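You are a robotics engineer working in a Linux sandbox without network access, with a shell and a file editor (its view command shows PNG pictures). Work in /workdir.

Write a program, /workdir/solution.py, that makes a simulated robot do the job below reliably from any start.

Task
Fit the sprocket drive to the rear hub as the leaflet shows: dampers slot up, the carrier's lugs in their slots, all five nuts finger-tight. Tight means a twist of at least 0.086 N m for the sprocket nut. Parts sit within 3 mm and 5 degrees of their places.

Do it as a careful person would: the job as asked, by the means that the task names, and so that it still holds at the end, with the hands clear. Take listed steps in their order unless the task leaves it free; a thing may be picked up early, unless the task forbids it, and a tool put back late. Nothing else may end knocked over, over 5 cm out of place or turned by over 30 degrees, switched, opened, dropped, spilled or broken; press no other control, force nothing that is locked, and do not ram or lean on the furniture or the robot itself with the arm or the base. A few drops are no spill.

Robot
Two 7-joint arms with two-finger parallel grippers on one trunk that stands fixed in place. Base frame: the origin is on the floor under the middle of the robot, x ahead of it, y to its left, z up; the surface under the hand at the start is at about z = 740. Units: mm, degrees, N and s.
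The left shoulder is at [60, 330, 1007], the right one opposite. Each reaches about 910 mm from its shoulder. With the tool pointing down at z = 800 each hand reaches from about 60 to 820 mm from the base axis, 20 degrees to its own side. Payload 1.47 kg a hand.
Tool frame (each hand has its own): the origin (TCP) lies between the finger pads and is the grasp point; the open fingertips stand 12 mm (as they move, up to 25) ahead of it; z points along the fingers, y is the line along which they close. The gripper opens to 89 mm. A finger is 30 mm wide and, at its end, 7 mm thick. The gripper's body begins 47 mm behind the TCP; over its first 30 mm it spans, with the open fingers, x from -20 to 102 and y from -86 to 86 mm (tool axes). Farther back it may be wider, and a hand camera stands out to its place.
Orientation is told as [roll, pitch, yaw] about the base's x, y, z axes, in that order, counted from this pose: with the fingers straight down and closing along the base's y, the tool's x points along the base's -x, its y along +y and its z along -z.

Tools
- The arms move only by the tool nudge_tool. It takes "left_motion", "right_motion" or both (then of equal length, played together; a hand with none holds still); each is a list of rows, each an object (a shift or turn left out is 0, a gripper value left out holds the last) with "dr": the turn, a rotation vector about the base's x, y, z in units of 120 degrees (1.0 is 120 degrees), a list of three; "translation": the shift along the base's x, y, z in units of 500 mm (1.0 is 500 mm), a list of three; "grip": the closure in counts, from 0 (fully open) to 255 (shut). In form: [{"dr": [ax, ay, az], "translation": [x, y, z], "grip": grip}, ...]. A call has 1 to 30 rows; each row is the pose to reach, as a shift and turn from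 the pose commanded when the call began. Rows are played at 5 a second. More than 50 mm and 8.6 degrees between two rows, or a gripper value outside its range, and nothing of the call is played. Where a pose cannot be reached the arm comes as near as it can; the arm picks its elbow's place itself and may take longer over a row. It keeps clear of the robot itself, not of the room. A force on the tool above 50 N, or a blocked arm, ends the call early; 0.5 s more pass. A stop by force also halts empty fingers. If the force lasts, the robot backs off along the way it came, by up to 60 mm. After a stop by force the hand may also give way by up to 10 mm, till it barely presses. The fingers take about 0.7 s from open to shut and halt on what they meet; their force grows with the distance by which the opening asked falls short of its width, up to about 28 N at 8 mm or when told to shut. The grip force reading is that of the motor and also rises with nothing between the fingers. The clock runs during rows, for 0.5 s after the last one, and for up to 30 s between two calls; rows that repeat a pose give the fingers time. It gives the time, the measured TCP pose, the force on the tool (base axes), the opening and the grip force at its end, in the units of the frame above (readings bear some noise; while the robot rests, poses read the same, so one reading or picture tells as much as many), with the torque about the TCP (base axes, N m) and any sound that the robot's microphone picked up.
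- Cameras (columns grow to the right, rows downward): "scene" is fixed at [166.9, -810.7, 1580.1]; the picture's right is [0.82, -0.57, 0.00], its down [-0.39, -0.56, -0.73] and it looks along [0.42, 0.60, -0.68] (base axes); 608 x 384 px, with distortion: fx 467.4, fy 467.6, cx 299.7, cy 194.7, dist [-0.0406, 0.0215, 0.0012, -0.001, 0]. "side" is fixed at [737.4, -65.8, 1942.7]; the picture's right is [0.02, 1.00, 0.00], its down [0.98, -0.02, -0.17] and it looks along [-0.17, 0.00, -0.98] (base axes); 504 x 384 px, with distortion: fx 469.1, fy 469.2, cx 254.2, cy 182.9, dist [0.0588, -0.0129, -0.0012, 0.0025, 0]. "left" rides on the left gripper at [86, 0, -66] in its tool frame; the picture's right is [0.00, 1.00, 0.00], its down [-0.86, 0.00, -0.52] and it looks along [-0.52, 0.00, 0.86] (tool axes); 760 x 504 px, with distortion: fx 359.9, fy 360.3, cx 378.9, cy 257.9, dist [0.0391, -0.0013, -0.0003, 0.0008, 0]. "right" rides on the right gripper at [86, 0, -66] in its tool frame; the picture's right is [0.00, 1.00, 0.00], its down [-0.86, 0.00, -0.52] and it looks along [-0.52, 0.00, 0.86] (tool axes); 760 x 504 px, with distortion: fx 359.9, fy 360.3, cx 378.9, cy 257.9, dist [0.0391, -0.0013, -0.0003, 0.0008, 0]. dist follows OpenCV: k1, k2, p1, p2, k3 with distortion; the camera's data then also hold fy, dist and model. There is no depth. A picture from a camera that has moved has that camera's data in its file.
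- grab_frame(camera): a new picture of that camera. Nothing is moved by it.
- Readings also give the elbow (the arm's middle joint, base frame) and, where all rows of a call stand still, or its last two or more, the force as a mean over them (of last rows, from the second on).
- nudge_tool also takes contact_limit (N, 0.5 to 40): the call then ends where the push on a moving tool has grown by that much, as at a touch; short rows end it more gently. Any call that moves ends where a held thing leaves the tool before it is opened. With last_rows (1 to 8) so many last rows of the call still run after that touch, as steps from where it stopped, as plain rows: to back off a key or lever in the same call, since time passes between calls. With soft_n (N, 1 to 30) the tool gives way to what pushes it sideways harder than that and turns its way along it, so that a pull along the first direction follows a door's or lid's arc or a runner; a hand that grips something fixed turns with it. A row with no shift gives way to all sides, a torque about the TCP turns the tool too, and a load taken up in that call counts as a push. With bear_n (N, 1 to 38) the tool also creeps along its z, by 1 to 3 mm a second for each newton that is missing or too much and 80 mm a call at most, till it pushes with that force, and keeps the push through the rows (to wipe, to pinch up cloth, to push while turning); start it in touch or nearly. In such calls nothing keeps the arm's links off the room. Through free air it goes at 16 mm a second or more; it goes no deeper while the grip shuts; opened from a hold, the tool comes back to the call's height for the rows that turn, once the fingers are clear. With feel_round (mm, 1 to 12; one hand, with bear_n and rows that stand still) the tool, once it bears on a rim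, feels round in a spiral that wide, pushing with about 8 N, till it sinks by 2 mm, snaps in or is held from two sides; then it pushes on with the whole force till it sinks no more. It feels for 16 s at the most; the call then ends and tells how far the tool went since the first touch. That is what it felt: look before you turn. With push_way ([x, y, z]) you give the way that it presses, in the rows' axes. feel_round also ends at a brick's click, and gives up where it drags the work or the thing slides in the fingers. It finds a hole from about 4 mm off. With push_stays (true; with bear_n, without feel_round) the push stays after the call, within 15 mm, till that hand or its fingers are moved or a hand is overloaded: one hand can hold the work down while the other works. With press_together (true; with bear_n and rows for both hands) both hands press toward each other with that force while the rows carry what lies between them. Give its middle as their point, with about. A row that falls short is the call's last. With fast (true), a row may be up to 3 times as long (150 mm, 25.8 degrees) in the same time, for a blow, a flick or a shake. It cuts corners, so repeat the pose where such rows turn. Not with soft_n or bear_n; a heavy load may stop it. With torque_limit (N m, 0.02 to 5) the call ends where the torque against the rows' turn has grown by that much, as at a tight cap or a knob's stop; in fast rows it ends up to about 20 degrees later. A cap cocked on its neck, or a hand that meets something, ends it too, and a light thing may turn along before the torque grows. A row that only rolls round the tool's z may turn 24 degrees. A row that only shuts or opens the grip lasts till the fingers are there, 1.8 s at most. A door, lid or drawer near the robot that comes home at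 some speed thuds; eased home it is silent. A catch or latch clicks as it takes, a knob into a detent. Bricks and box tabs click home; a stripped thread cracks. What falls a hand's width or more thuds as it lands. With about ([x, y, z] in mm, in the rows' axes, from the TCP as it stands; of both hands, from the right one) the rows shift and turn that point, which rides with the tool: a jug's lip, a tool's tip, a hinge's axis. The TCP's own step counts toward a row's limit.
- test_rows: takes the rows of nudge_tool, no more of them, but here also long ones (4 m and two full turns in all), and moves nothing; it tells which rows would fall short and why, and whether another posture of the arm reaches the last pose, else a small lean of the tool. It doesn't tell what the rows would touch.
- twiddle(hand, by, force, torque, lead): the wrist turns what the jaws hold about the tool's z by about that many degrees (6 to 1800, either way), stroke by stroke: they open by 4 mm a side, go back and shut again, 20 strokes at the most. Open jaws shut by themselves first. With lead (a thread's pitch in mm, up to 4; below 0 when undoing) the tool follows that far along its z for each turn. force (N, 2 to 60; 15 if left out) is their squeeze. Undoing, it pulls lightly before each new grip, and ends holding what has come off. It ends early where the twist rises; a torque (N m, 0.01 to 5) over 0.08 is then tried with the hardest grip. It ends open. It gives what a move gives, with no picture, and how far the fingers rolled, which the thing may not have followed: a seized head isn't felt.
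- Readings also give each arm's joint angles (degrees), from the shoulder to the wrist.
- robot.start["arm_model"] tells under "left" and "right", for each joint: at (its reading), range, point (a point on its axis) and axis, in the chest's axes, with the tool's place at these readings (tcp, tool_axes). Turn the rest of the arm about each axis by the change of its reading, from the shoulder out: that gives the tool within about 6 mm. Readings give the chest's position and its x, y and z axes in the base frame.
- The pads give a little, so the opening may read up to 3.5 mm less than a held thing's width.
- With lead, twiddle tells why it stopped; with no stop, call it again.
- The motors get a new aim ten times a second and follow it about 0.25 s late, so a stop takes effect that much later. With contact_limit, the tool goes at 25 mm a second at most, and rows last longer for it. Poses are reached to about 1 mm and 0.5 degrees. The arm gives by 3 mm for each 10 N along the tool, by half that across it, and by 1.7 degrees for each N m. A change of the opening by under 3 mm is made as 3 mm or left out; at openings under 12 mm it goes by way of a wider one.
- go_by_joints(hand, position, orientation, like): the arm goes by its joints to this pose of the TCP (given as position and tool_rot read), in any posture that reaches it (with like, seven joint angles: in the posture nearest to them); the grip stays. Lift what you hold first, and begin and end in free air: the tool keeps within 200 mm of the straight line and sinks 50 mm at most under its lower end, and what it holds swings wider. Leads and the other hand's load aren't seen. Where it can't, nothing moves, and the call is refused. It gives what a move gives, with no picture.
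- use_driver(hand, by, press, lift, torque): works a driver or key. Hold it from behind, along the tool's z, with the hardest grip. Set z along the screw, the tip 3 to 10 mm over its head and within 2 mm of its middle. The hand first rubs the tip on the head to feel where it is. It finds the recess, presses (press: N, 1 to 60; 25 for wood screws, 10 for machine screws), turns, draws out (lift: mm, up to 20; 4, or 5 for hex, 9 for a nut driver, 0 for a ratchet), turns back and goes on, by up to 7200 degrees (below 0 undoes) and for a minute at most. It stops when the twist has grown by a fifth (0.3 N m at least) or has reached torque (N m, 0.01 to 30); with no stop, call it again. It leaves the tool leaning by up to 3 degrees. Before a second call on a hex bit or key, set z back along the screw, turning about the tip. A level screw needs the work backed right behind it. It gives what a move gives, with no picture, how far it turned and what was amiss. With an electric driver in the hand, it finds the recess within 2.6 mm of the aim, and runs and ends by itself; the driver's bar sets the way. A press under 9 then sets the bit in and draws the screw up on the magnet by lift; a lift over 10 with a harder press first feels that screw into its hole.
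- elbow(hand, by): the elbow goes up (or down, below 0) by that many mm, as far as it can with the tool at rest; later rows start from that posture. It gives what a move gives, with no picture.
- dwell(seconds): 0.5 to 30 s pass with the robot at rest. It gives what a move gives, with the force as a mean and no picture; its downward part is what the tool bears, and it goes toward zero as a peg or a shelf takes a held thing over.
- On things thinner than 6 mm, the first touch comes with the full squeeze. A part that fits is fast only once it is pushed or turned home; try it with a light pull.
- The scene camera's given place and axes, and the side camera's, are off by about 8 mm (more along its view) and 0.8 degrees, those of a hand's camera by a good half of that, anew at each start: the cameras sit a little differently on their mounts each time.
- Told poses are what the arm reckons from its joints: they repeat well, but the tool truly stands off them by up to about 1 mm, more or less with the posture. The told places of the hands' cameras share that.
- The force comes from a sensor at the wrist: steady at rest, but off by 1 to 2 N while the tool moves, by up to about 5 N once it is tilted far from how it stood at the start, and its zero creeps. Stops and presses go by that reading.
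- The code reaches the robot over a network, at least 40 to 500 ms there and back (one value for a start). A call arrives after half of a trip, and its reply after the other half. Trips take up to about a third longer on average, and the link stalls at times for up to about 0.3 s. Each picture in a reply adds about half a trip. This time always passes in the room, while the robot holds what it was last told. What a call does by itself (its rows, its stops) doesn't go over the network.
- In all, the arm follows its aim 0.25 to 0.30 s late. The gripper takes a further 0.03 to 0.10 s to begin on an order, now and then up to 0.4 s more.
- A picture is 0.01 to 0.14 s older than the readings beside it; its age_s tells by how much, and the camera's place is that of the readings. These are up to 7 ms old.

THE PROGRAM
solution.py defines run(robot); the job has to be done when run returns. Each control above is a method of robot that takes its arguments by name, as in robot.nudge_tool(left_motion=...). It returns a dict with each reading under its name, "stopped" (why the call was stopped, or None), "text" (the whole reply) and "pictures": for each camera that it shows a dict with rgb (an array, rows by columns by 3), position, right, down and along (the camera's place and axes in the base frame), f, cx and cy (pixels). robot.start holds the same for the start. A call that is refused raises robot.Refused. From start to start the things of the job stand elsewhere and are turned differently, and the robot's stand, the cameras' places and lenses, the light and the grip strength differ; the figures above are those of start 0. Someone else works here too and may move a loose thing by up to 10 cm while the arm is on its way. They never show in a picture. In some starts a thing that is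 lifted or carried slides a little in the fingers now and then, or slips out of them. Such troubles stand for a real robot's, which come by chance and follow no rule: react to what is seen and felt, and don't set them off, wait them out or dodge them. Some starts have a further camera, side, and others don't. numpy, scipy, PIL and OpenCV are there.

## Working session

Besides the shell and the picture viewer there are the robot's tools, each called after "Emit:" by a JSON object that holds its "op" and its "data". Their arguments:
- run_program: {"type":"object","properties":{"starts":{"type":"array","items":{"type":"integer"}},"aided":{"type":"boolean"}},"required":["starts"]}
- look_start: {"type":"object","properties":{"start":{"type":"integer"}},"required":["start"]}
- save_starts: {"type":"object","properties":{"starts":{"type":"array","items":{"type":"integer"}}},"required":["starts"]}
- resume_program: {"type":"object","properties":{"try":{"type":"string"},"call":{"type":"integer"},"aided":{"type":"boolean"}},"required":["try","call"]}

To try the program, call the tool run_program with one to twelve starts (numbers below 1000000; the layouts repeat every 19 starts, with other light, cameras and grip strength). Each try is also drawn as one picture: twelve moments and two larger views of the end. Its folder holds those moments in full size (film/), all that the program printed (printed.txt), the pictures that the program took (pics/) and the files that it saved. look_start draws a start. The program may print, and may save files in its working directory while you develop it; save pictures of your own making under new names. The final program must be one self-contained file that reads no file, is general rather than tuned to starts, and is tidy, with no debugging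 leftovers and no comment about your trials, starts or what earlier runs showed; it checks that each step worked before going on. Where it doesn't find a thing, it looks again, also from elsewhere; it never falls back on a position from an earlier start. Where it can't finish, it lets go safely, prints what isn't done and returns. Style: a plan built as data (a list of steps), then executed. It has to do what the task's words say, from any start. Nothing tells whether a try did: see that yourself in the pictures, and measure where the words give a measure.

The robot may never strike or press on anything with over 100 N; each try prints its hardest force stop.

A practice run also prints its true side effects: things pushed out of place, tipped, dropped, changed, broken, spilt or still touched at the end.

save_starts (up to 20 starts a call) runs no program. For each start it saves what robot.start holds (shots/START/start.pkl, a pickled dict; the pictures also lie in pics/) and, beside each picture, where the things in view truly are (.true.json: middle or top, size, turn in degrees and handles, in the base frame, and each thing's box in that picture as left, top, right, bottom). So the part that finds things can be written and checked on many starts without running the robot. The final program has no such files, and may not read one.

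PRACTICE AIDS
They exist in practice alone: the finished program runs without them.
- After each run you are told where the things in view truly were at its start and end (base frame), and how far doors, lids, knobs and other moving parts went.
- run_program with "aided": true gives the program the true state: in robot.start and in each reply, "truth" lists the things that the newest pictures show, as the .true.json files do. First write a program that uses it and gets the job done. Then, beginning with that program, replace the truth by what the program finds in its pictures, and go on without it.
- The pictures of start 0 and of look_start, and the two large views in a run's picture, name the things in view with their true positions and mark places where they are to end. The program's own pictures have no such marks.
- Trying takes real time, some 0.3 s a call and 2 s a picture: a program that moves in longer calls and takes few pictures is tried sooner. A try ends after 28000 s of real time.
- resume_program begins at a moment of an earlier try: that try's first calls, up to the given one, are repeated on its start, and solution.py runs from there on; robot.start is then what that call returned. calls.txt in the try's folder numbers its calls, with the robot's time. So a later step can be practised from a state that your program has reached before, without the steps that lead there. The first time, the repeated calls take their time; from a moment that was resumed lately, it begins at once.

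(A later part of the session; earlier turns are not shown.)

```bash
cd /workdir && cat src/f_arms.py; sed -n 1,40p src/a_geometry.py
```

```text
# ---------------------------------------------------------------- arms

WIDE_OPEN = 89.0
TRAVEL_Z = 985.0
FULL_STRETCH = 719.0
WRIST_LENGTH = 258.0
HARDEST_PUSH = 42.0
POSTURE = [-85, 45, 70, 115, -45, 70, 0]


class Setback(Exception):
    """A step did not go as planned."""


class Loss(Setback):
    """A part is no longer where it was held or put."""

    def __init__(self, part):
        super().__init__(f"the {part.kind.name} got away")
        self.part = part


class Arm:
    """One arm: its readings, its commanded pose, its moves, its camera and the part that it holds."""

    def __init__(self, robot, name, readings):
        self.robot, self.name, self.readings = robot, name, readings
        self.side = 1 if name == "left" else -1
        self.shoulder = np.array(readings["chest position"]) + [60.0, 330.0 * self.side, 0.0]
        self.mount = pose([86.5, 0, -65.5], axes=turn([0, -31.1, 0]) @ turn([0, 0, 90]))
        self.bias = np.zeros(3)     # what makes both arms agree on the hub's place
        self.aim = self.tool
        self.held = None            # a Part whose frame is given in the tool's
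        self.grasp = None
        self.parked = False
        self.missed = []            # poses of which the hand fell short

    def read(self, what):
        return np.array(self.readings[f"{self.name}_{what}"], float)

    @property
    def tool(self):
        axes = Rotation.from_euler("xyz", self.read("tool_rot"), degrees=True).as_matrix()
        return pose(self.read("position") + self.bias, axes=axes @ FINGERS_DOWN)

    @property
    def opening(self):
        return float(self.read("opening"))

    def call(self, control, **arguments):
        reply = getattr(self.robot, control)(**arguments)
        self.readings.update(reply)
        self.parked = False
        return reply

    def look(self):
        picture = self.robot.grab_frame(camera=self.name)["pictures"][self.name]
        return View(picture, self.mount, self.tool, self.opening)

    def heading(self, point):
        way = point[:2] - self.shoulder[:2]
        return math.degrees(math.atan2(way[1], way[0]))

    def spin(self, tool, near=160.0):
        """The tool's yaw against the line from the shoulder: about the last joint's angle plus 180."""
        return near + wrap(self.side * (yaw_and_lean(tool)[0] - self.heading(tool[:3, 3])) - near)

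    def upright(self, point, spin):
        return hand_pose(point, self.heading(point) + self.side * spin)

    def wrist(self, tool):
        """The wrist's place, counted from the shoulder."""
        return apply(tool, -WRIST_LENGTH * UP) - self.shoulder

    def within_reach(self, tool):
        """The pose, drawn level toward the shoulder if it lies beyond the arm's stretch."""
        wrist = self.wrist(tool)
        share = math.sqrt(max(FULL_STRETCH ** 2 - wrist[2] ** 2, 1.0)) / length(wrist[:2])
        return moved(tool, np.r_[wrist[:2] * min(share - 1, 0), 0])

    def way(self, goals, step=40.0, swing=8.0):
        """Poses from the commanded one through the goals, turning the way that the wrist allows."""
        def state(tool, spin):
            return np.r_[tool[:3, 3], self.heading(tool[:3, 3]) + self.side * spin, yaw_and_lean(tool)[1]]

        spin = self.spin(self.aim, self.read("joint angles")[6] + 160)
        here, poses = state(self.aim, spin), []
        for goal in goals:
            close = self.spin(goal, spin)
            spin = close if abs(close - spin) < 20 else self.spin(goal)
            change = state(goal, spin) - here
            count = max(1, math.ceil(max(length(change[:3]) / step, length(change[3:]) / swing)))
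            for k in range(1, count + 1):
                at = here + change * k / count
                poses.append(self.within_reach(hand_pose(at[:3], at[3], at[4:])))
            here = here + change
        return poses

    def rows(self, poses):
        rows, rotation = [], ORIGIN
        for goal in poses:
            short = turn_between(self.aim, goal)
            rotation = min(short, short * (1 - 360 / max(length(short), 1e-6)), key=lambda r: length(r - rotation))
            rows.append({"translation": (offset(self.aim, goal)[:3] / 500).tolist(), "dr": (rotation / 120).tolist()})
        return rows

    def play(self, poses, opening=None, **options):
        """Plays the poses as rows; gives the reason if the robot stopped them."""
        poses, restarts = list(poses), 0
        while poses:
            count = next((i for i, p in enumerate(poses[:30]) if length(turn_between(self.aim, p)) > 170), 30)
            rows = self.rows(poses[:count])
            if opening is not None:
                rows[0]["grip"] = int(np.clip(round((WIDE_OPEN - opening) / 0.3515), 0, 255)) if opening else 255
            stopped = self.call("nudge_tool", **{f"{self.name}_motion": rows}, **options)["stopped"]
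            self.aim = self.tool if stopped else poses[:count][-1]
            if stopped:
                if self.held or restarts > 1 or "left the tool" not in stopped:
                    return stopped
                restarts += 1
                count = int(np.argmin([length(offset(self.aim, p)) for p in poses[:count]]))
            del poses[:count]
        return None

    def check_hold(self):
        if self.held and abs(self.opening - self.grasp.width) > 7:
            held, self.held = self.held, None
            raise Loss(Part(held.kind, self.tool @ held.frame))

    def fall_short(self, goal):
        self.missed.append(goal)
        self.aim = self.tool
        raise Setback(f"the {self.name} hand fell short of its goal")

    def go(self, *goals, step=40.0, opening=None):
        """Moves through free air and comes to rest at the last goal."""
        way = self.way(goals, step)
        stopped = self.play(way + 2 * way[-1:], opening)
        error = offset(self.aim, self.tool)
        share = 1.0 if length(error) > 1.1 else 0.25
        self.aim = moved(self.aim, share * error[:3], share * error[3:])
        self.check_hold()
        if stopped:
            raise Setback(f"the {self.name} hand was stopped: {stopped}")
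        if length(error) > 10:
            self.fall_short(goals[-1])

    def travel(self, goal, opening=None):
        """Goes up and across, to end over the goal."""
        ends = [at_height(end, max(end[2, 3], TRAVEL_Z)) for end in (self.aim, goal)]
        if opening is not None and self.aim[2, 3] < TRAVEL_Z - 30:
            self.go(ends[0])
        self.go(*ends, step=28 if self.held else 42, opening=opening)

    def park(self):
        """Takes the hand out of the other's way, and the arm into a posture far from its joints' ends."""
        if not self.parked:
            place = np.array([400.0, 560.0 * self.side, 1100.0])
            self.play(self.way([at_height(self.aim, max(self.aim[2, 3], TRAVEL_Z)), hand_pose(place, 180)]))
            self.call("go_by_joints", hand=self.name, position=place.tolist(), orientation=[0, 0, 180], like=POSTURE)
            self.aim, self.parked = self.tool, True

    def can_follow(self, *goals):
        """Whether the arm, from its present posture, reaches each goal from above."""
        overs = [at_height(goal, TRAVEL_Z) for goal in goals]
        way = self.way([stop for over, goal in zip(overs, goals) for stop in (over, goal, over)][:-1], 250, 45)
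        return "fall short" not in self.robot.test_rows(**{f"{self.name}_motion": self.rows(way)})["text"]

    def touch(self, goal, limit, step=3.0):
        """Sinks to the goal; true if the hand met something on the way."""
        stopped = self.play(self.way([goal], step), contact_limit=limit)
        if stopped and apart(goal, self.tool) < 1.5:
            self.aim = at_height(goal, self.tool[2, 3])
        self.check_hold()
        if not stopped and length(offset(self.aim, self.tool)) > 6:
            self.fall_short(goal)
        return bool(stopped)

    def load(self):
        return np.r_[self.read("force"), self.read("moment")]

    def press(self, unloaded, force, z, hardest=HARDEST_PUSH):
        """Pushes down, giving way sideways, and harder while the tool is above z; true if it got there."""
        stalls = 0
        for _ in range(50):
            push = self.load() - unloaded
            stalls = stalls + 1 if push[2] > hardest - 3 else 0
            if stalls > 3 or (self.tool[2, 3] < z and push[2] > force):
                break
            sink = min(3.0 if push[2] < 12 else 1.5, 0.5 * (hardest - push[2]))
            if self.play([moved(self.aim, [0.2 * push[0], 0.2 * push[1], -sink], np.clip(2 * push[3:], -1, 1))]):
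                break
        reached = self.tool
        self.play(self.way([reached], step=3))
        return reached[2, 3] < z

    def grip(self, opening):
        self.play([self.aim], opening)
        return self.opening

    def let_go(self, opening, lift=45.0):
        self.held = None
        self.grip(opening)
        self.go(raised(self.aim, lift), step=10)

    def screw_down(self):
        """Turns the nut between the fingers till it resists, and lifts them off it."""
        for _ in range(3):
            if self.call("twiddle", hand=self.name, by=1800, lead=THREAD_PITCH, torque=LEAST_TORQUE)["stopped"]:
                break
        self.aim = self.tool
        self.go(raised(self.aim, 40), step=10)

    def wrench(self, torque):
        """Grips a nut and turns it on by steps, up to that torque; gives the torque that the wrist then bears."""
        unloaded, twists = self.load()[5], [0.0] * 4
        self.grip(0)
        for _ in range(40):
            on_flats = abs(self.opening - NUT_FLATS) < 1.3      # past a corner, the jaws would snap it back
            if not on_flats or np.mean(twists) > torque or self.play([moved(self.aim, rotation=-1.2 * UP)]):
                break
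            twists = twists[1:] + [self.load()[5] - unloaded]
        return np.mean(twists)


"""Fits the sprocket drive to the rear hub: five dampers, the carrier, the sprocket, five nuts and the collar.

The parts are found by laying models of their edges on the hand cameras' pictures. PLAN, at the end, lists the
steps. Each checks its result by sight or by feel, and is done again if a part was moved or has slipped.
Units: mm, degrees, N and N m.
"""
import copy
import itertools
import math
from collections import namedtuple
from dataclasses import dataclass
from functools import cached_property, lru_cache

import cv2
import numpy as np
from scipy import ndimage
from scipy.spatial import KDTree
from scipy.spatial.transform import Rotation

HANDS = ("left", "right")
TABLE_Z = 740.0
UP = np.array([0.0, 0.0, 1.0])
ORIGIN = np.zeros(3)
FINGERS_DOWN = np.diag([-1.0, 1.0, -1.0])
FIFTHS = 72.0 * np.arange(5)

POCKET_RADIUS = 47.5
STUD_RADIUS = 55.0
DAMPER_SEAT, CARRIER_SEAT = -21.7, -15.8                    # undersides, from the hub's rim
SPROCKET_SEAT, NUT_SEAT, CARRIER_TOP = 23.8, 30.8, 40.8     # from the ends of the carrier's lugs
THREAD_PITCH = 1.5
NUT_FLATS = 17.2
LEAST_TORQUE, FULL_TORQUE = 0.14, 0.2                       # N m; 0.086 counts as tight


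# ---------------------------------------------------------------- poses (4 x 4)

def turn(vector):
    return Rotation.from_rotvec(np.asarray(vector, float), degrees=True).as_matrix()
```

```bash
cd /workdir && cat src/*.py > solution.py && python -m py_compile solution.py && awk 'length>120' solution.py | wc -l && wc -l solution.py && grep -n -E "open\(|pickle|truth|aided|start [0-9]|trial" solution.py; md5sum solution.py; rm -rf src_037; cp -r src src_037; cp solution.py solution_037.py
```

```text
0
1777 solution.py
94b417ecca8d658956a13d136f0d3daf  solution.py
```

Emit:
{"op": "run_program", "data": {"starts": [176,177,178,179,180,181,182,183,184,185,186,187]}}

```text
start 176: the program ran to its end; ended at 1761 s after 547 calls; force stops 0; side effects: none; picture: runs/037_start176/film.png
truly, at the start (base frame, mm): rubber damper middle [367.0, 394.0, 751.0], turned 66.0 degrees; rubber damper middle [470.0, 370.0, 751.0], turned -83.0 degrees; rubber damper middle [303.0, 307.0, 751.0], turned 6.0 degrees; rubber damper middle [386.0, 274.0, 751.0], turned 179.0 degrees; rubber damper middle [433.0, 185.0, 751.0], turned 176.0 degrees; sprocket carrier middle [581.0, 192.0, 760.0], turned 11.0 degrees; rear sprocket middle [535.0, -267.0, 761.0], turned -89.0 degrees; axle collar middle [463.0, 108.0, 748.0], turned 54.0 degrees; sprocket nut middle [322.0, 18.0, 746.0], turned -25.0 degrees; sprocket nut middle [310.0, -149.0, 746.0], turned 59.0 degrees; sprocket nut middle [429.0, -251.0, 746.0], turned 76.0 degrees; sprocket nut middle [384.0, -262.0, 746.0], turned -174.0 degrees; sprocket nut middle [439.0, -415.0, 746.0], turned 119.0 degrees; sprocket rest middle [535.0, -267.0, 749.0], turned -89.0 degrees
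truly, at the end (base frame, mm): rubber damper middle [545.0, -64.0, 844.0], turned -18.0 degrees; rubber damper middle [500.0, -98.0, 844.0], turned -90.0 degrees; rubber damper middle [527.0, -11.0, 844.0], turned 54.0 degrees; rubber damper middle [472.0, -12.0, 844.0], turned 126.0 degrees; rubber damper middle [455.0, -65.0, 844.0], turned -161.0 degrees; sprocket carrier middle [500.0, -50.0, 860.0], turned -18.0 degrees; rear sprocket middle [500.0, -50.0, 866.0], turned -18.0 degrees; axle collar middle [500.0, -51.0, 888.0], turned 13.0 degrees; sprocket nut middle [532.0, -95.0, 875.0], turned -34.0 degrees; sprocket nut middle [500.0, 5.0, 875.0], turned 22.0 degrees; sprocket nut middle [467.0, -95.0, 875.0], turned 135.0 degrees; sprocket nut middle [552.0, -33.0, 875.0], turned -173.0 degrees; sprocket nut middle [447.0, -33.0, 875.0], turned -176.0 degrees
Nut 1 is tight: 0.23 N m.
Nut 2 is tight: 0.23 N m.
Nut 3 is tight: 0.23 N m.
Nut 4 is tight: 0.23 N m.
Nut 5 is tight: 0.21 N m.
The sprocket drive is fitted.

start 177: the program ran to its end; ended at 2032 s after 631 calls; force stops 0; side effects: none; picture: runs/037_start177/film.png
truly, at the start (base frame, mm): rubber damper middle [343.0, 510.0, 751.0], turned 145.0 degrees; rubber damper middle [290.0, 279.0, 751.0], turned 85.0 degrees; rubber damper middle [565.0, 317.0, 751.0], turned 24.0 degrees; rubber damper middle [398.0, 408.0, 751.0], turned 16.0 degrees; rubber damper middle [598.0, 479.0, 751.0], turned 52.0 degrees; sprocket carrier middle [438.0, 269.0, 760.0], turned 5.0 degrees; rear sprocket middle [498.0, -212.0, 761.0], turned -81.0 degrees; axle collar middle [473.0, 407.0, 748.0], turned -51.0 degrees; sprocket nut middle [403.0, -46.0, 746.0], turned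 -60.0 degrees; sprocket nut middle [290.0, 74.0, 746.0], turned 84.0 degrees; sprocket nut middle [295.0, -159.0, 746.0], turned 80.0 degrees; sprocket nut middle [530.0, -65.0, 746.0], turned 130.0 degrees; sprocket nut middle [263.0, 1.0, 746.0], turned 141.0 degrees
truly, at the end (base frame, mm): rubber damper middle [405.0, 85.0, 844.0], turned -161.0 degrees; rubber damper middle [422.0, 138.0, 844.0], turned 127.0 degrees; rubber damper middle [478.0, 138.0, 844.0], turned 54.0 degrees; rubber damper middle [451.0, 53.0, 844.0], turned -90.0 degrees; sprocket carrier middle [450.0, 100.0, 860.0], turned -162.0 degrees; rear sprocket middle [450.0, 100.0, 866.0], turned -18.0 degrees; axle collar middle [450.0, 100.0, 888.0], turned -93.0 degrees; sprocket nut middle [418.0, 56.0, 875.0], turned -46.0 degrees; sprocket nut middle [398.0, 117.0, 875.0], turned -148.0 degrees; sprocket nut middle [482.0, 56.0, 875.0], turned 87.0 degrees; sprocket nut middle [450.0, 155.0, 875.0], turned 140.0 degrees; sprocket nut middle [502.0, 117.0, 875.0], turned 97.0 degrees
Could not move small parts out of the way: the nut got away.
Could not move small parts out of the way: the nut got away.
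Nut 1 is tight: 0.25 N m.
Nut 2 is tight: 0.26 N m.
Nut 3 is tight: 0.26 N m.
Nut 4 is tight: 0.26 N m.
Nut 5 is tight: 0.21 N m.
The sprocket drive is fitted.

start 178: the program ran to its end; ended at 1879 s after 592 calls; force stops 0; side effects: none; picture: runs/037_start178/film.png
truly, at the start (base frame, mm): rubber damper middle [438.0, 409.0, 751.0], turned -113.0 degrees; rubber damper middle [455.0, 713.0, 751.0], turned -42.0 degrees; rubber damper middle [383.0, 310.0, 751.0], turned -133.0 degrees; rubber damper middle [511.0, 543.0, 751.0], turned 91.0 degrees; rubber damper middle [635.0, 576.0, 751.0], turned 21.0 degrees; sprocket carrier middle [643.0, 426.0, 760.0], turned -173.0 degrees; rear sprocket middle [581.0, -114.0, 761.0], turned -103.0 degrees; axle collar middle [371.0, 669.0, 748.0], turned 48.0 degrees; sprocket nut middle [415.0, 153.0, 746.0], turned -11.0 degrees; sprocket nut middle [400.0, -147.0, 746.0], turned -128.0 degrees; sprocket nut middle [702.0, 146.0, 746.0], turned 13.0 degrees; sprocket nut middle [380.0, 56.0, 746.0], turned 62.0 degrees; sprocket nut middle [407.0, -286.0, 746.0], turned 88.0 degrees
truly, at the end (base frame, mm): rubber damper middle [505.0, 185.0, 844.0], turned -161.0 degrees; rubber damper middle [550.0, 153.0, 844.0], turned -89.0 degrees; rubber damper middle [578.0, 238.0, 844.0], turned 55.0 degrees; rubber damper middle [522.0, 238.0, 844.0], turned 127.0 degrees; rubber damper middle [595.0, 185.0, 844.0], turned -18.0 degrees; sprocket carrier middle [550.0, 200.0, 860.0], turned -162.0 degrees; rear sprocket middle [550.0, 199.0, 866.0], turned -90.0 degrees; axle collar middle [551.0, 200.0, 888.0], turned -24.0 degrees; sprocket nut middle [517.0, 155.0, 875.0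], turned 74.0 degrees; sprocket nut middle [602.0, 217.0, 875.0], turned -82.0 degrees; sprocket nut middle [550.0, 255.0, 875.0], turned 51.0 degrees; sprocket nut middle [582.0, 155.0, 875.0], turned 147.0 degrees; sprocket nut middle [498.0, 217.0, 875.0], turned 149.0 degrees
Could not fit damper 1, slot up: the left hand fell short of its goal.
Nut 1 is tight: 0.21 N m.
Nut 2 is tight: 0.21 N m.
Nut 3 is tight: 0.28 N m.
Nut 4 is tight: 0.29 N m.
Nut 5 is tight: 0.22 N m.
The sprocket drive is fitted.

start 179: the program ran to its end; ended at 1639 s after 540 calls; force stops 0; side effects: none; picture: runs/037_start179/film.png
truly, at the start (base frame, mm): rubber damper middle [342.0, 581.0, 751.0], turned -177.0 degrees; rubber damper middle [349.0, 675.0, 751.0], turned -60.0 degrees; rubber damper middle [284.0, 220.0, 751.0], turned 52.0 degrees; rubber damper middle [618.0, 514.0, 751.0], turned -87.0 degrees; rubber damper middle [257.0, 602.0, 751.0], turned -23.0 degrees; sprocket carrier middle [434.0, 444.0, 760.0], turned -7.0 degrees; rear sprocket middle [499.0, -121.0, 761.0], turned -93.0 degrees; axle collar middle [287.0, 298.0, 748.0], turned 174.0 degrees; sprocket nut middle [282.0, -270.0, 746.0], turned 35.0 degrees; sprocket nut middle [317.0, 86.0, 746.0], turned 121.0 degrees; sprocket nut middle [494.0, 56.0, 746.0], turned 48.0 degrees; sprocket nut middle [590.0, 122.0, 746.0], turned 59.0 degrees; sprocket nut middle [270.0, -75.0, 746.0], turned -157.0 degrees; sprocket rest middle [499.0, -121.0, 749.0], turned -93.0 degrees
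truly, at the end (base frame, mm): rubber damper middle [477.0, 239.0, 844.0], turned 54.0 degrees; rubber damper middle [495.0, 186.0, 844.0], turned -18.0 degrees; rubber damper middle [450.0, 152.0, 844.0], turned -90.0 degrees; rubber damper middle [422.0, 238.0, 844.0], turned 127.0 degrees; sprocket carrier middle [450.0, 200.0, 860.0], turned -18.0 degrees; rear sprocket middle [451.0, 201.0, 866.0], turned -90.0 degrees; axle collar middle [450.0, 200.0, 888.0], turned -138.0 degrees; sprocket nut middle [418.0, 155.0, 875.0], turned 43.0 degrees; sprocket nut middle [502.0, 217.0, 875.0], turned -144.0 degrees; sprocket nut middle [398.0, 217.0, 875.0], turned 93.0 degrees; sprocket nut middle [482.0, 155.0, 875.0], turned 147.0 degrees; sprocket nut middle [450.0, 255.0, 875.0], turned -91.0 degrees
Nut 1 is tight: 0.26 N m.
Nut 2 is tight: 0.24 N m.
Nut 3 is tight: 0.21 N m.
Nut 4 is tight: 0.25 N m.
Nut 5 is tight: 0.26 N m.
The sprocket drive is fitted.

start 180: the program ran to its end; ended at 1632 s after 540 calls; force stops 0; side effects: none; picture: runs/037_start180/film.png
truly, at the start (base frame, mm): rubber damper middle [575.0, 403.0, 751.0], turned -137.0 degrees; rubber damper middle [373.0, 235.0, 751.0], turned 152.0 degrees; rubber damper middle [276.0, 106.0, 751.0], turned -140.0 degrees; rubber damper middle [370.0, 345.0, 751.0], turned 102.0 degrees; rubber damper middle [276.0, 400.0, 751.0], turned -101.0 degrees; sprocket carrier middle [519.0, 260.0, 760.0], turned 12.0 degrees; rear sprocket middle [487.0, -311.0, 761.0], turned -93.0 degrees; axle collar middle [266.0, 254.0, 748.0], turned 35.0 degrees; sprocket nut middle [392.0, -169.0, 746.0], turned -161.0 degrees; sprocket nut middle [577.0, -106.0, 746.0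], turned -60.0 degrees; sprocket nut middle [313.0, -233.0, 746.0], turned 0.0 degrees; sprocket nut middle [357.0, -467.0, 746.0], turned -171.0 degrees; sprocket nut middle [334.0, -304.0, 746.0], turned 81.0 degrees
truly, at the end (base frame, mm): rubber damper middle [450.0, -47.0, 844.0], turned -89.0 degrees; rubber damper middle [422.0, 38.0, 844.0], turned 126.0 degrees; rubber damper middle [405.0, -15.0, 844.0], turned -161.0 degrees; rubber damper middle [478.0, 38.0, 844.0], turned 55.0 degrees; rubber damper middle [495.0, -14.0, 844.0], turned -17.0 degrees; sprocket carrier middle [450.0, 0.0, 860.0], turned -18.0 degrees; rear sprocket middle [450.0, 0.0, 866.0], turned -18.0 degrees; axle collar middle [450.0, 0.0, 888.0], turned 23.0 degrees; sprocket nut middle [398.0, 17.0, 875.0], turned 101.0 degrees; sprocket nut middle [482.0, -44.0, 875.0], turned 27.0 degrees; sprocket nut middle [450.0, 55.0, 875.0], turned 21.0 degrees; sprocket nut middle [502.0, 17.0, 875.0], turned -83.0 degrees; sprocket nut middle [418.0, -44.0, 875.0], turned 74.0 degrees; sprocket rest middle [486.0, -312.0, 749.0], turned -93.0 degrees
Nut 1 is tight: 0.26 N m.
Nut 2 is tight: 0.21 N m.
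Nut 3 is tight: 0.22 N m.
Nut 4 is tight: 0.23 N m.
Nut 5 is tight: 0.22 N m.
The sprocket drive is fitted.

start 181: the program ran to its end; ended at 1695 s after 559 calls; force stops 0; side effects: none; picture: runs/037_start181/film.png
truly, at the start (base frame, mm): rubber damper middle [750.0, 491.0, 751.0], turned -88.0 degrees; rubber damper middle [536.0, 575.0, 751.0], turned 98.0 degrees; rubber damper middle [469.0, 312.0, 751.0], turned 1.0 degrees; rubber damper middle [400.0, 429.0, 751.0], turned 49.0 degrees; rubber damper middle [535.0, 469.0, 751.0], turned 39.0 degrees; sprocket carrier middle [609.0, 276.0, 760.0], turned -96.0 degrees; rear sprocket middle [584.0, -241.0, 761.0], turned -87.0 degrees; axle collar middle [373.0, 93.0, 748.0], turned -80.0 degrees; sprocket nut middle [385.0, 9.0, 746.0], turned 69.0 degrees; sprocket nut middle [504.0, -126.0, 746.0], turned -172.0 degrees; sprocket nut middle [356.0, -140.0, 746.0], turned -43.0 degrees; sprocket nut middle [379.0, -296.0, 746.0], turned 93.0 degrees; sprocket nut middle [358.0, -93.0, 746.0], turned -19.0 degrees; sprocket rest middle [584.0, -241.0, 749.0], turned -87.0 degrees
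truly, at the end (base frame, mm): rubber damper middle [505.0, 35.0, 844.0], turned -161.0 degrees; rubber damper middle [550.0, 2.0, 844.0], turned -89.0 degrees; rubber damper middle [577.0, 88.0, 844.0], turned 54.0 degrees; rubber damper middle [522.0, 88.0, 844.0], turned 127.0 degrees; rubber damper middle [595.0, 36.0, 844.0], turned -18.0 degrees; sprocket carrier middle [550.0, 50.0, 860.0], turned -90.0 degrees; rear sprocket middle [550.0, 51.0, 866.0], turned -18.0 degrees; axle collar middle [550.0, 50.0, 888.0], turned 58.0 degrees; sprocket nut middle [550.0, 105.0, 875.0], turned 140.0 degrees; sprocket nut middle [498.0, 67.0, 875.0], turned -88.0 degrees; sprocket nut middle [518.0, 6.0, 875.0], turned -46.0 degrees; sprocket nut middle [602.0, 67.0, 875.0], turned 97.0 degrees; sprocket nut middle [582.0, 6.0, 875.0], turned -34.0 degrees
Nut 1 is tight: 0.20 N m.
Nut 2 is tight: 0.21 N m.
Nut 3 is tight: 0.25 N m.
Nut 4 is tight: 0.21 N m.
Nut 5 is tight: 0.22 N m.
The sprocket drive is fitted.

start 182: the program ran to its end; ended at 1653 s after 570 calls; force stops 0; side effects: none; picture: runs/037_start182/film.png
truly, at the start (base frame, mm): rubber damper middle [308.0, 314.0, 751.0], turned 45.0 degrees; rubber damper middle [456.0, 511.0, 751.0], turned 93.0 degrees; rubber damper middle [347.0, 206.0, 751.0], turned -159.0 degrees; rubber damper middle [353.0, 455.0, 751.0], turned 68.0 degrees; rubber damper middle [411.0, 680.0, 751.0], turned -44.0 degrees; sprocket carrier middle [517.0, 369.0, 760.0], turned 24.0 degrees; rear sprocket middle [533.0, -138.0, 761.0], turned -89.0 degrees; axle collar middle [666.0, 259.0, 748.0], turned -97.0 degrees; sprocket nut middle [416.0, -36.0, 746.0], turned 107.0 degrees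; sprocket nut middle [314.0, 101.0, 746.0], turned -109.0 degrees; sprocket nut middle [443.0, -301.0, 746.0], turned 144.0 degrees; sprocket nut middle [649.0, 32.0, 746.0], turned -158.0 degrees; sprocket nut middle [317.0, -14.0, 746.0], turned 102.0 degrees; sprocket rest middle [533.0, -138.0, 749.0], turned -89.0 degrees; leaflet middle [816.0, 82.0, 873.0], turned -94.0 degrees
truly, at the end (base frame, mm): rubber damper middle [527.0, 189.0, 844.0], turned 54.0 degrees; rubber damper middle [455.0, 135.0, 844.0], turned -161.0 degrees; rubber damper middle [472.0, 188.0, 844.0], turned 127.0 degrees; sprocket carrier middle [500.0, 150.0, 860.0], turned -18.0 degrees; rear sprocket middle [500.0, 150.0, 866.0], turned -18.0 degrees; axle collar middle [501.0, 150.0, 888.0], turned -48.0 degrees; sprocket nut middle [532.0, 105.0, 875.0], turned 148.0 degrees; sprocket nut middle [447.0, 167.0, 875.0], turned -147.0 degrees; sprocket nut middle [467.0, 105.0, 875.0], turned 164.0 degrees; sprocket nut middle [552.0, 167.0, 875.0], turned -81.0 degrees; sprocket nut middle [500.0, 205.0, 875.0], turned 81.0 degrees
Could not screw on nut 4: the nut got away.
Nut 1 is tight: 0.21 N m.
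Nut 2 is tight: 0.23 N m.
Nut 3 is tight: 0.24 N m.
Nut 4 is tight: 0.23 N m.
Nut 5 is tight: 0.20 N m.
The sprocket drive is fitted.

start 183: the program ran to its end; ended at 1778 s after 560 calls; force stops 0; side effects: none; picture: runs/037_start183/film.png
truly, at the start (base frame, mm): rubber damper middle [448.0, 560.0, 751.0], turned 19.0 degrees; rubber damper middle [296.0, 193.0, 751.0], turned 15.0 degrees; rubber damper middle [330.0, 564.0, 751.0], turned -157.0 degrees; rubber damper middle [375.0, 271.0, 751.0], turned -69.0 degrees; rubber damper middle [462.0, 445.0, 751.0], turned -93.0 degrees; sprocket carrier middle [540.0, 296.0, 760.0], turned -100.0 degrees; rear sprocket middle [484.0, -100.0, 761.0], turned -83.0 degrees; axle collar middle [717.0, 313.0, 748.0], turned -121.0 degrees; sprocket nut middle [324.0, -120.0, 746.0], turned 92.0 degrees; sprocket nut middle [251.0, -31.0, 746.0], turned -94.0 degrees; sprocket nut middle [278.0, 12.0, 746.0], turned -44.0 degrees; sprocket nut middle [300.0, 110.0, 746.0], turned -61.0 degrees; sprocket nut middle [321.0, -19.0, 746.0], turned -173.0 degrees
truly, at the end (base frame, mm): rubber damper middle [496.0, 86.0, 844.0], turned -17.0 degrees; rubber damper middle [477.0, 139.0, 844.0], turned 54.0 degrees; rubber damper middle [451.0, 53.0, 844.0], turned -90.0 degrees; rubber damper middle [405.0, 85.0, 844.0], turned -161.0 degrees; rubber damper middle [421.0, 138.0, 844.0], turned 126.0 degrees; sprocket carrier middle [450.0, 100.0, 860.0], turned -162.0 degrees; rear sprocket middle [450.0, 100.0, 866.0], turned -18.0 degrees; axle collar middle [450.0, 100.0, 888.0], turned 77.0 degrees; sprocket nut middle [482.0, 56.0, 875.0], turned 84.0 degrees; sprocket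 nut middle [502.0, 117.0, 875.0], turned -84.0 degrees; sprocket nut middle [418.0, 55.0, 875.0], turned 13.0 degrees; sprocket nut middle [398.0, 117.0, 875.0], turned 0.0 degrees; sprocket nut middle [450.0, 155.0, 875.0], turned -98.0 degrees
Nut 1 is tight: 0.23 N m.
Nut 2 is tight: 0.29 N m.
Nut 3 is tight: 0.28 N m.
Nut 4 is tight: 0.25 N m.
Nut 5 is tight: 0.25 N m.
The sprocket drive is fitted.

start 184: the program ran to its end; ended at 2159 s after 688 calls; force stops 0; side effects: none; picture: runs/037_start184/film.png
truly, at the start (base frame, mm): rubber damper middle [417.0, 520.0, 751.0], turned -157.0 degrees; rubber damper middle [322.0, 199.0, 751.0], turned 152.0 degrees; rubber damper middle [290.0, 378.0, 751.0], turned 149.0 degrees; rubber damper middle [562.0, 477.0, 751.0], turned -167.0 degrees; rubber damper middle [330.0, 495.0, 751.0], turned 34.0 degrees; sprocket carrier middle [456.0, 318.0, 760.0], turned 81.0 degrees; rear sprocket middle [498.0, -256.0, 761.0], turned -94.0 degrees; axle collar middle [255.0, -69.0, 748.0], turned 73.0 degrees; sprocket nut middle [499.0, -90.0, 746.0], turned -123.0 degrees; sprocket nut middle [293.0, 89.0, 746.0], turned -142.0 degrees; sprocket nut middle [250.0, -205.0, 746.0], turned -17.0 degrees; sprocket nut middle [463.0, -442.0, 746.0], turned 61.0 degrees; sprocket nut middle [371.0, -107.0, 746.0], turned -177.0 degrees; sprocket rest middle [498.0, -256.0, 749.0], turned -94.0 degrees
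truly, at the end (base frame, mm): rubber damper middle [450.0, 2.0, 844.0], turned -90.0 degrees; rubber damper middle [405.0, 35.0, 844.0], turned -162.0 degrees; rubber damper middle [477.0, 89.0, 844.0], turned 54.0 degrees; rubber damper middle [495.0, 36.0, 844.0], turned -18.0 degrees; sprocket carrier middle [450.0, 50.0, 860.0], turned 54.0 degrees; rear sprocket middle [450.0, 50.0, 866.0], turned -18.0 degrees; axle collar middle [255.0, -69.0, 748.0], turned 73.0 degrees; sprocket nut middle [502.0, 67.0, 875.0], turned -83.0 degrees; sprocket nut middle [418.0, 6.0, 875.0], turned -75.0 degrees; sprocket nut middle [482.0, 6.0, 875.0], turned -49.0 degrees; sprocket nut middle [450.0, 105.0, 875.0], turned 110.0 degrees; sprocket nut middle [398.0, 67.0, 875.0], turned 152.0 degrees
Could not screw on nut 2: the nut got away.
Could not screw on nut 3: the nut does not sit on its stud.
Nut 1 is tight: 0.27 N m.
Could not tighten nut 2: the fingers do not go over the nut.
Could not tighten nut 2: the fingers do not go over the nut.
Nut 2 is tight: 0.24 N m.
Could not tighten nut 3: the fingers do not go over the nut.
Could not tighten nut 3: the fingers do not go over the nut.
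Could not tighten nut 3: the fingers do not go over the nut.
Could not tighten nut 3: the fingers do not go over the nut.
Could not tighten nut 3: the fingers do not go over the nut.
Could not tighten nut 3: the fingers do not go over the nut.
Could not tighten nut 3: the fingers do not go over the nut.
Could not tighten nut 3: the fingers do not go over the nut.
Could not tighten nut 3: the fingers do not go over the nut.
Could not tighten nut 3: the fingers do not go over the nut.
Not done: tighten nut 3; tighten nut 4; tighten nut 5; slide the collar onto the axle.

start 185: the program ran to its end; ended at 1789 s after 559 calls; force stops 0; side effects: none; picture: runs/037_start185/film.png
truly, at the start (base frame, mm): rubber damper middle [555.0, 608.0, 751.0], turned 130.0 degrees; rubber damper middle [343.0, 435.0, 751.0], turned -150.0 degrees; rubber damper middle [330.0, 681.0, 751.0], turned 10.0 degrees; rubber damper middle [653.0, 714.0, 751.0], turned -53.0 degrees; rubber damper middle [381.0, 595.0, 751.0], turned -100.0 degrees; sprocket carrier middle [553.0, 442.0, 760.0], turned -48.0 degrees; rear sprocket middle [537.0, -80.0, 761.0], turned -97.0 degrees; axle collar middle [320.0, 304.0, 748.0], turned 124.0 degrees; sprocket nut middle [367.0, 102.0, 746.0], turned -113.0 degrees; sprocket nut middle [335.0, -26.0, 746.0], turned -29.0 degrees; sprocket nut middle [356.0, -279.0, 746.0], turned -97.0 degrees; sprocket nut middle [452.0, -225.0, 746.0], turned -6.0 degrees; sprocket nut middle [562.0, 71.0, 746.0], turned 30.0 degrees; sprocket rest middle [537.0, -80.0, 749.0], turned -97.0 degrees
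truly, at the end (base frame, mm): rubber damper middle [527.0, 239.0, 844.0], turned 54.0 degrees; rubber damper middle [472.0, 238.0, 844.0], turned 126.0 degrees; rubber damper middle [545.0, 186.0, 844.0], turned -19.0 degrees; rubber damper middle [501.0, 153.0, 844.0], turned -90.0 degrees; sprocket carrier middle [500.0, 200.0, 860.0], turned -90.0 degrees; rear sprocket middle [500.0, 200.0, 866.0], turned -90.0 degrees; axle collar middle [501.0, 200.0, 888.0], turned 172.0 degrees; sprocket nut middle [468.0, 155.0, 875.0], turned -46.0 degrees; sprocket nut middle [552.0, 217.0, 875.0], turned -23.0 degrees; sprocket nut middle [533.0, 156.0, 875.0], turned -94.0 degrees; sprocket nut middle [448.0, 217.0, 875.0], turned 31.0 degrees; sprocket nut middle [500.0, 255.0, 875.0], turned 111.0 degrees
Nut 1 is tight: 0.23 N m.
Nut 2 is tight: 0.27 N m.
Nut 3 is tight: 0.24 N m.
Nut 4 is tight: 0.23 N m.
Nut 5 is tight: 0.25 N m.
The sprocket drive is fitted.

start 186: the program ran to its end; ended at 1800 s after 584 calls; force stops 0; side effects: none; picture: runs/037_start186/film.png
truly, at the start (base frame, mm): rubber damper middle [517.0, 434.0, 751.0], turned -2.0 degrees; rubber damper middle [451.0, 173.0, 751.0], turned 89.0 degrees; rubber damper middle [286.0, 61.0, 751.0], turned -143.0 degrees; rubber damper middle [592.0, 484.0, 751.0], turned -60.0 degrees; rubber damper middle [380.0, 531.0, 751.0], turned -15.0 degrees; sprocket carrier middle [517.0, 298.0, 760.0], turned -100.0 degrees; rear sprocket middle [485.0, -230.0, 761.0], turned -90.0 degrees; axle collar middle [590.0, 122.0, 748.0], turned -167.0 degrees; sprocket nut middle [545.0, -107.0, 746.0], turned -18.0 degrees; sprocket nut middle [388.0, -363.0, 746.0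], turned 92.0 degrees; sprocket nut middle [334.0, -118.0, 746.0], turned 65.0 degrees; sprocket nut middle [316.0, -203.0, 746.0], turned 164.0 degrees; sprocket nut middle [273.0, -382.0, 746.0], turned -134.0 degrees; sprocket rest middle [485.0, -230.0, 749.0], turned -90.0 degrees
truly, at the end (base frame, mm): rubber damper middle [478.0, 88.0, 844.0], turned 55.0 degrees; rubber damper middle [405.0, 35.0, 844.0], turned -162.0 degrees; rubber damper middle [422.0, 88.0, 844.0], turned 127.0 degrees; rubber damper middle [451.0, 3.0, 844.0], turned -90.0 degrees; sprocket carrier middle [450.0, 50.0, 860.0], turned -162.0 degrees; rear sprocket middle [450.0, 50.0, 866.0], turned -18.0 degrees; axle collar middle [451.0, 50.0, 888.0], turned 7.0 degrees; sprocket nut middle [503.0, 67.0, 875.0], turned 15.0 degrees; sprocket nut middle [450.0, 105.0, 875.0], turned 109.0 degrees; sprocket nut middle [398.0, 67.0, 875.0], turned -26.0 degrees; sprocket nut middle [483.0, 5.0, 875.0], turned 146.0 degrees; sprocket nut middle [418.0, 5.0, 875.0], turned -77.0 degrees
Could not move small parts out of the way: the collar got away.
Nut 1 is tight: 0.24 N m.
Nut 2 is tight: 0.21 N m.
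Nut 3 is tight: 0.26 N m.
Nut 4 is tight: 0.21 N m.
Nut 5 is tight: 0.26 N m.
Could not slide the collar onto the axle: the collar got away.
The sprocket drive is fitted.

start 187: the program ran to its end; ended at 1871 s after 561 calls; force stops 0; side effects: none; picture: runs/037_start187/film.png
truly, at the start (base frame, mm): rubber damper middle [406.0, 384.0, 751.0], turned 164.0 degrees; rubber damper middle [523.0, 216.0, 751.0], turned 103.0 degrees; rubber damper middle [290.0, 86.0, 751.0], turned 179.0 degrees; rubber damper middle [592.0, 409.0, 751.0], turned 175.0 degrees; rubber damper middle [529.0, 556.0, 751.0], turned 121.0 degrees; sprocket carrier middle [353.0, 246.0, 760.0], turned -98.0 degrees; rear sprocket middle [507.0, -195.0, 761.0], turned -98.0 degrees; axle collar middle [330.0, 14.0, 748.0], turned 79.0 degrees; sprocket nut middle [292.0, -82.0, 746.0], turned 121.0 degrees; sprocket nut middle [400.0, -381.0, 746.0], turned 44.0 degrees; sprocket nut middle [341.0, -145.0, 746.0], turned 25.0 degrees; sprocket nut middle [285.0, -268.0, 746.0], turned 37.0 degrees; sprocket nut middle [354.0, -82.0, 746.0], turned -13.0 degrees; sprocket rest middle [507.0, -195.0, 749.0], turned -98.0 degrees
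truly, at the end (base frame, mm): rubber damper middle [405.0, 35.0, 844.0], turned -161.0 degrees; rubber damper middle [451.0, 3.0, 844.0], turned -90.0 degrees; rubber damper middle [422.0, 88.0, 844.0], turned 126.0 degrees; rubber damper middle [495.0, 36.0, 844.0], turned -18.0 degrees; sprocket carrier middle [450.0, 50.0, 860.0], turned -162.0 degrees; rear sprocket middle [450.0, 50.0, 866.0], turned -18.0 degrees; axle collar middle [450.0, 50.0, 888.0], turned 156.0 degrees; sprocket nut middle [502.0, 67.0, 875.0], turned 97.0 degrees; sprocket nut middle [450.0, 105.0, 875.0], turned 109.0 degrees; sprocket nut middle [398.0, 67.0, 875.0], turned 54.0 degrees; sprocket nut middle [482.0, 5.0, 875.0], turned 27.0 degrees; sprocket nut middle [418.0, 5.0, 875.0], turned 15.0 degrees
Nut 1 is tight: 0.25 N m.
Nut 2 is tight: 0.26 N m.
Nut 3 is tight: 0.26 N m.
Nut 4 is tight: 0.24 N m.
Nut 5 is tight: 0.25 N m.
The sprocket drive is fitted.
```

```bash
cd /workdir; ls runs/037_start184 runs/037_start184/pics | tail -30; tail -200 runs/037_start184/calls.txt | cut -c1-220
```

```text
595_right.json
595_right.png
597_right.json
597_right.png
600_right.json
600_right.png
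604_right.json
604_right.png
614_right.json
614_right.png
616_right.json
616_right.png
618_right.json
618_right.png
620_right.json
620_right.png
622_right.json
622_right.png
624_right.json
624_right.png
627_right.json
627_right.png
631_right.json
631_right.png
637_right.json
637_right.png
646_right.json
646_right.png
648_right.json
648_right.png
489 1303.4 s nudge_tool
490 1303.8 s grab_frame
491 1308.0 s nudge_tool
492 1308.3 s grab_frame
493 1312.4 s nudge_tool
494 1312.7 s grab_frame
495 1316.0 s nudge_tool
496 1316.3 s grab_frame
497 1320.3 s nudge_tool
498 1320.7 s grab_frame
499 1324.9 s nudge_tool
500 1325.2 s grab_frame
501 1327.0 s test_rows
502 1330.5 s nudge_tool
503 1330.8 s grab_frame
504 1331.5 s test_rows
505 1333.6 s nudge_tool
506 1336.3 s nudge_tool
507 1336.6 s grab_frame
508 1339.5 s nudge_tool
509 1341.0 s nudge_tool
510 1343.0 s nudge_tool
511 1347.9 s nudge_tool
512 1348.2 s grab_frame
513 1350.0 s nudge_tool
514 1352.2 s nudge_tool
515 1413.4 s twiddle
516 1488.5 s twiddle
517 1490.6 s nudge_tool
518 1492.3 s nudge_tool
519 1496.1 s nudge_tool
520 1496.4 s grab_frame
521 1502.1 s nudge_tool
522 1502.4 s grab_frame
523 1503.5 s test_rows
524 1508.0 s nudge_tool
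525 1508.3 s grab_frame
526 1509.0 s test_rows
527 1511.2 s nudge_tool
528 1513.5 s nudge_tool
529 1513.8 s grab_frame
530 1516.6 s nudge_tool
531 1517.8 s nudge_tool
532 1519.8 s nudge_tool
533 1526.8 s nudge_tool
534 1527.0 s grab_frame
535 1528.8 s nudge_tool
536 1530.8 s nudge_tool
537 1592.0 s twiddle
538 1651.5 s twiddle
539 1675.6 s twiddle
540 1677.6 s nudge_tool
541 1679.2 s nudge_tool
542 1682.2 s nudge_tool
543 1682.5 s grab_frame
544 1688.2 s nudge_tool
545 1688.5 s grab_frame
546 1691.6 s test_rows
547 1693.8 s nudge_tool
548 1694.2 s grab_frame
549 1696.8 s test_rows
550 1698.9 s nudge_tool
551 1701.1 s nudge_tool
552 1701.5 s grab_frame
553 1704.3 s nudge_tool
554 1705.8 s nudge_tool
555 1707.9 s nudge_tool
556 1712.5 s nudge_tool
557 1715.5 s nudge_tool
558 1716.8 s nudge_tool
559 1719.0 s nudge_tool
560 1721.3 s nudge_tool
561 1724.1 s nudge_tool
562 1724.4 s grab_frame
563 1728.6 s nudge_tool
564 1728.9 s grab_frame
565 1733.0 s nudge_tool
566 1733.3 s grab_frame
567 1737.0 s nudge_tool
568 1737.3 s grab_frame
569 1741.3 s nudge_tool
570 1741.7 s grab_frame
571 1745.9 s nudge_tool
572 1746.2 s grab_frame
573 1747.9 s test_rows
574 1751.7 s nudge_tool
575 1752.0 s grab_frame
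576 1752.9 s test_rows
577 1754.9 s nudge_tool
578 1757.2 s nudge_tool
579 1757.5 s grab_frame
580 1760.3 s nudge_tool
581 1761.6 s nudge_tool
582 1763.9 s nudge_tool
583 1768.8 s nudge_tool
584 1769.2 s grab_frame
585 1770.9 s nudge_tool
586 1773.0 s nudge_tool
587 1834.0 s twiddle
588 1909.3 s twiddle
589 1911.5 s nudge_tool
590 1913.1 s nudge_tool
591 1916.1 s nudge_tool
592 1916.5 s grab_frame
593 1922.1 s nudge_tool
594 1922.4 s grab_frame
595 1927.6 s nudge_tool
596 1929.3 s nudge_tool
597 1931.1 s nudge_tool
598 1932.4 s nudge_tool
599 1933.5 s nudge_tool
600 1934.5 s nudge_tool
601 1935.6 s nudge_tool
602 1936.6 s nudge_tool
603 1937.8 s nudge_tool
604 1940.0 s nudge_tool
605 1941.7 s nudge_tool
606 1943.7 s nudge_tool
607 1945.3 s nudge_tool
608 1947.3 s nudge_tool
609 1949.9 s nudge_tool
610 1954.6 s nudge_tool
611 1956.4 s go_by_joints
612 1961.1 s nudge_tool
613 1962.7 s nudge_tool
614 1964.7 s nudge_tool
615 1967.3 s nudge_tool
616 1972.6 s nudge_tool
617 1974.4 s go_by_joints
618 1979.1 s nudge_tool
619 1980.7 s nudge_tool
620 1982.6 s nudge_tool
621 1984.1 s nudge_tool
622 1985.2 s nudge_tool
623 1986.2 s nudge_tool
624 1987.3 s nudge_tool
625 1988.3 s nudge_tool
626 1990.0 s nudge_tool
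627 1992.3 s nudge_tool
628 1994.0 s nudge_tool
629 1996.0 s nudge_tool
630 1997.7 s nudge_tool
631 1999.6 s nudge_tool
632 2002.2 s nudge_tool
633 2007.3 s nudge_tool
634 2009.2 s go_by_joints
635 2013.5 s nudge_tool
636 2015.1 s nudge_tool
637 2017.2 s nudge_tool
638 2019.9 s nudge_tool
639 2025.0 s nudge_tool
640 2027.0 s go_by_joints
641 2031.2 s nudge_tool
642 2032.9 s nudge_tool
643 2034.8 s nudge_tool
644 2037.4 s nudge_tool
645 2041.7 s nudge_tool
646 2042.8 s go_by_joints
647 2047.1 s nudge_tool
648 2048.7 s nudge_tool
649 2050.8 s nudge_tool
650 2053.4 s nudge_tool
651 2057.7 s nudge_tool
652 2058.8 s go_by_joints
653 2063.0 s nudge_tool
654 2064.7 s nudge_tool
655 2066.8 s nudge_tool
656 2069.4 s nudge_tool
657 2074.4 s nudge_tool
658 2076.4 s go_by_joints
659 2080.7 s nudge_tool
660 2082.4 s nudge_tool
661 2084.5 s nudge_tool
662 2087.2 s nudge_tool
663 2091.4 s nudge_tool
664 2092.5 s go_by_joints
665 2096.8 s nudge_tool
666 2098.5 s nudge_tool
667 2100.4 s nudge_tool
668 2103.1 s nudge_tool
669 2107.3 s nudge_tool
670 2108.4 s go_by_joints
671 2112.7 s nudge_tool
672 2114.3 s nudge_tool
673 2116.2 s nudge_tool
674 2118.8 s nudge_tool
675 2123.9 s nudge_tool
676 2125.8 s go_by_joints
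677 2130.2 s nudge_tool
678 2131.9 s nudge_tool
679 2133.8 s nudge_tool
680 2136.4 s nudge_tool
681 2140.7 s nudge_tool
682 2141.8 s go_by_joints
683 2146.1 s nudge_tool
684 2147.7 s nudge_tool
685 2149.8 s nudge_tool
686 2152.5 s nudge_tool
687 2157.5 s nudge_tool
688 2159.3 s go_by_joints
```

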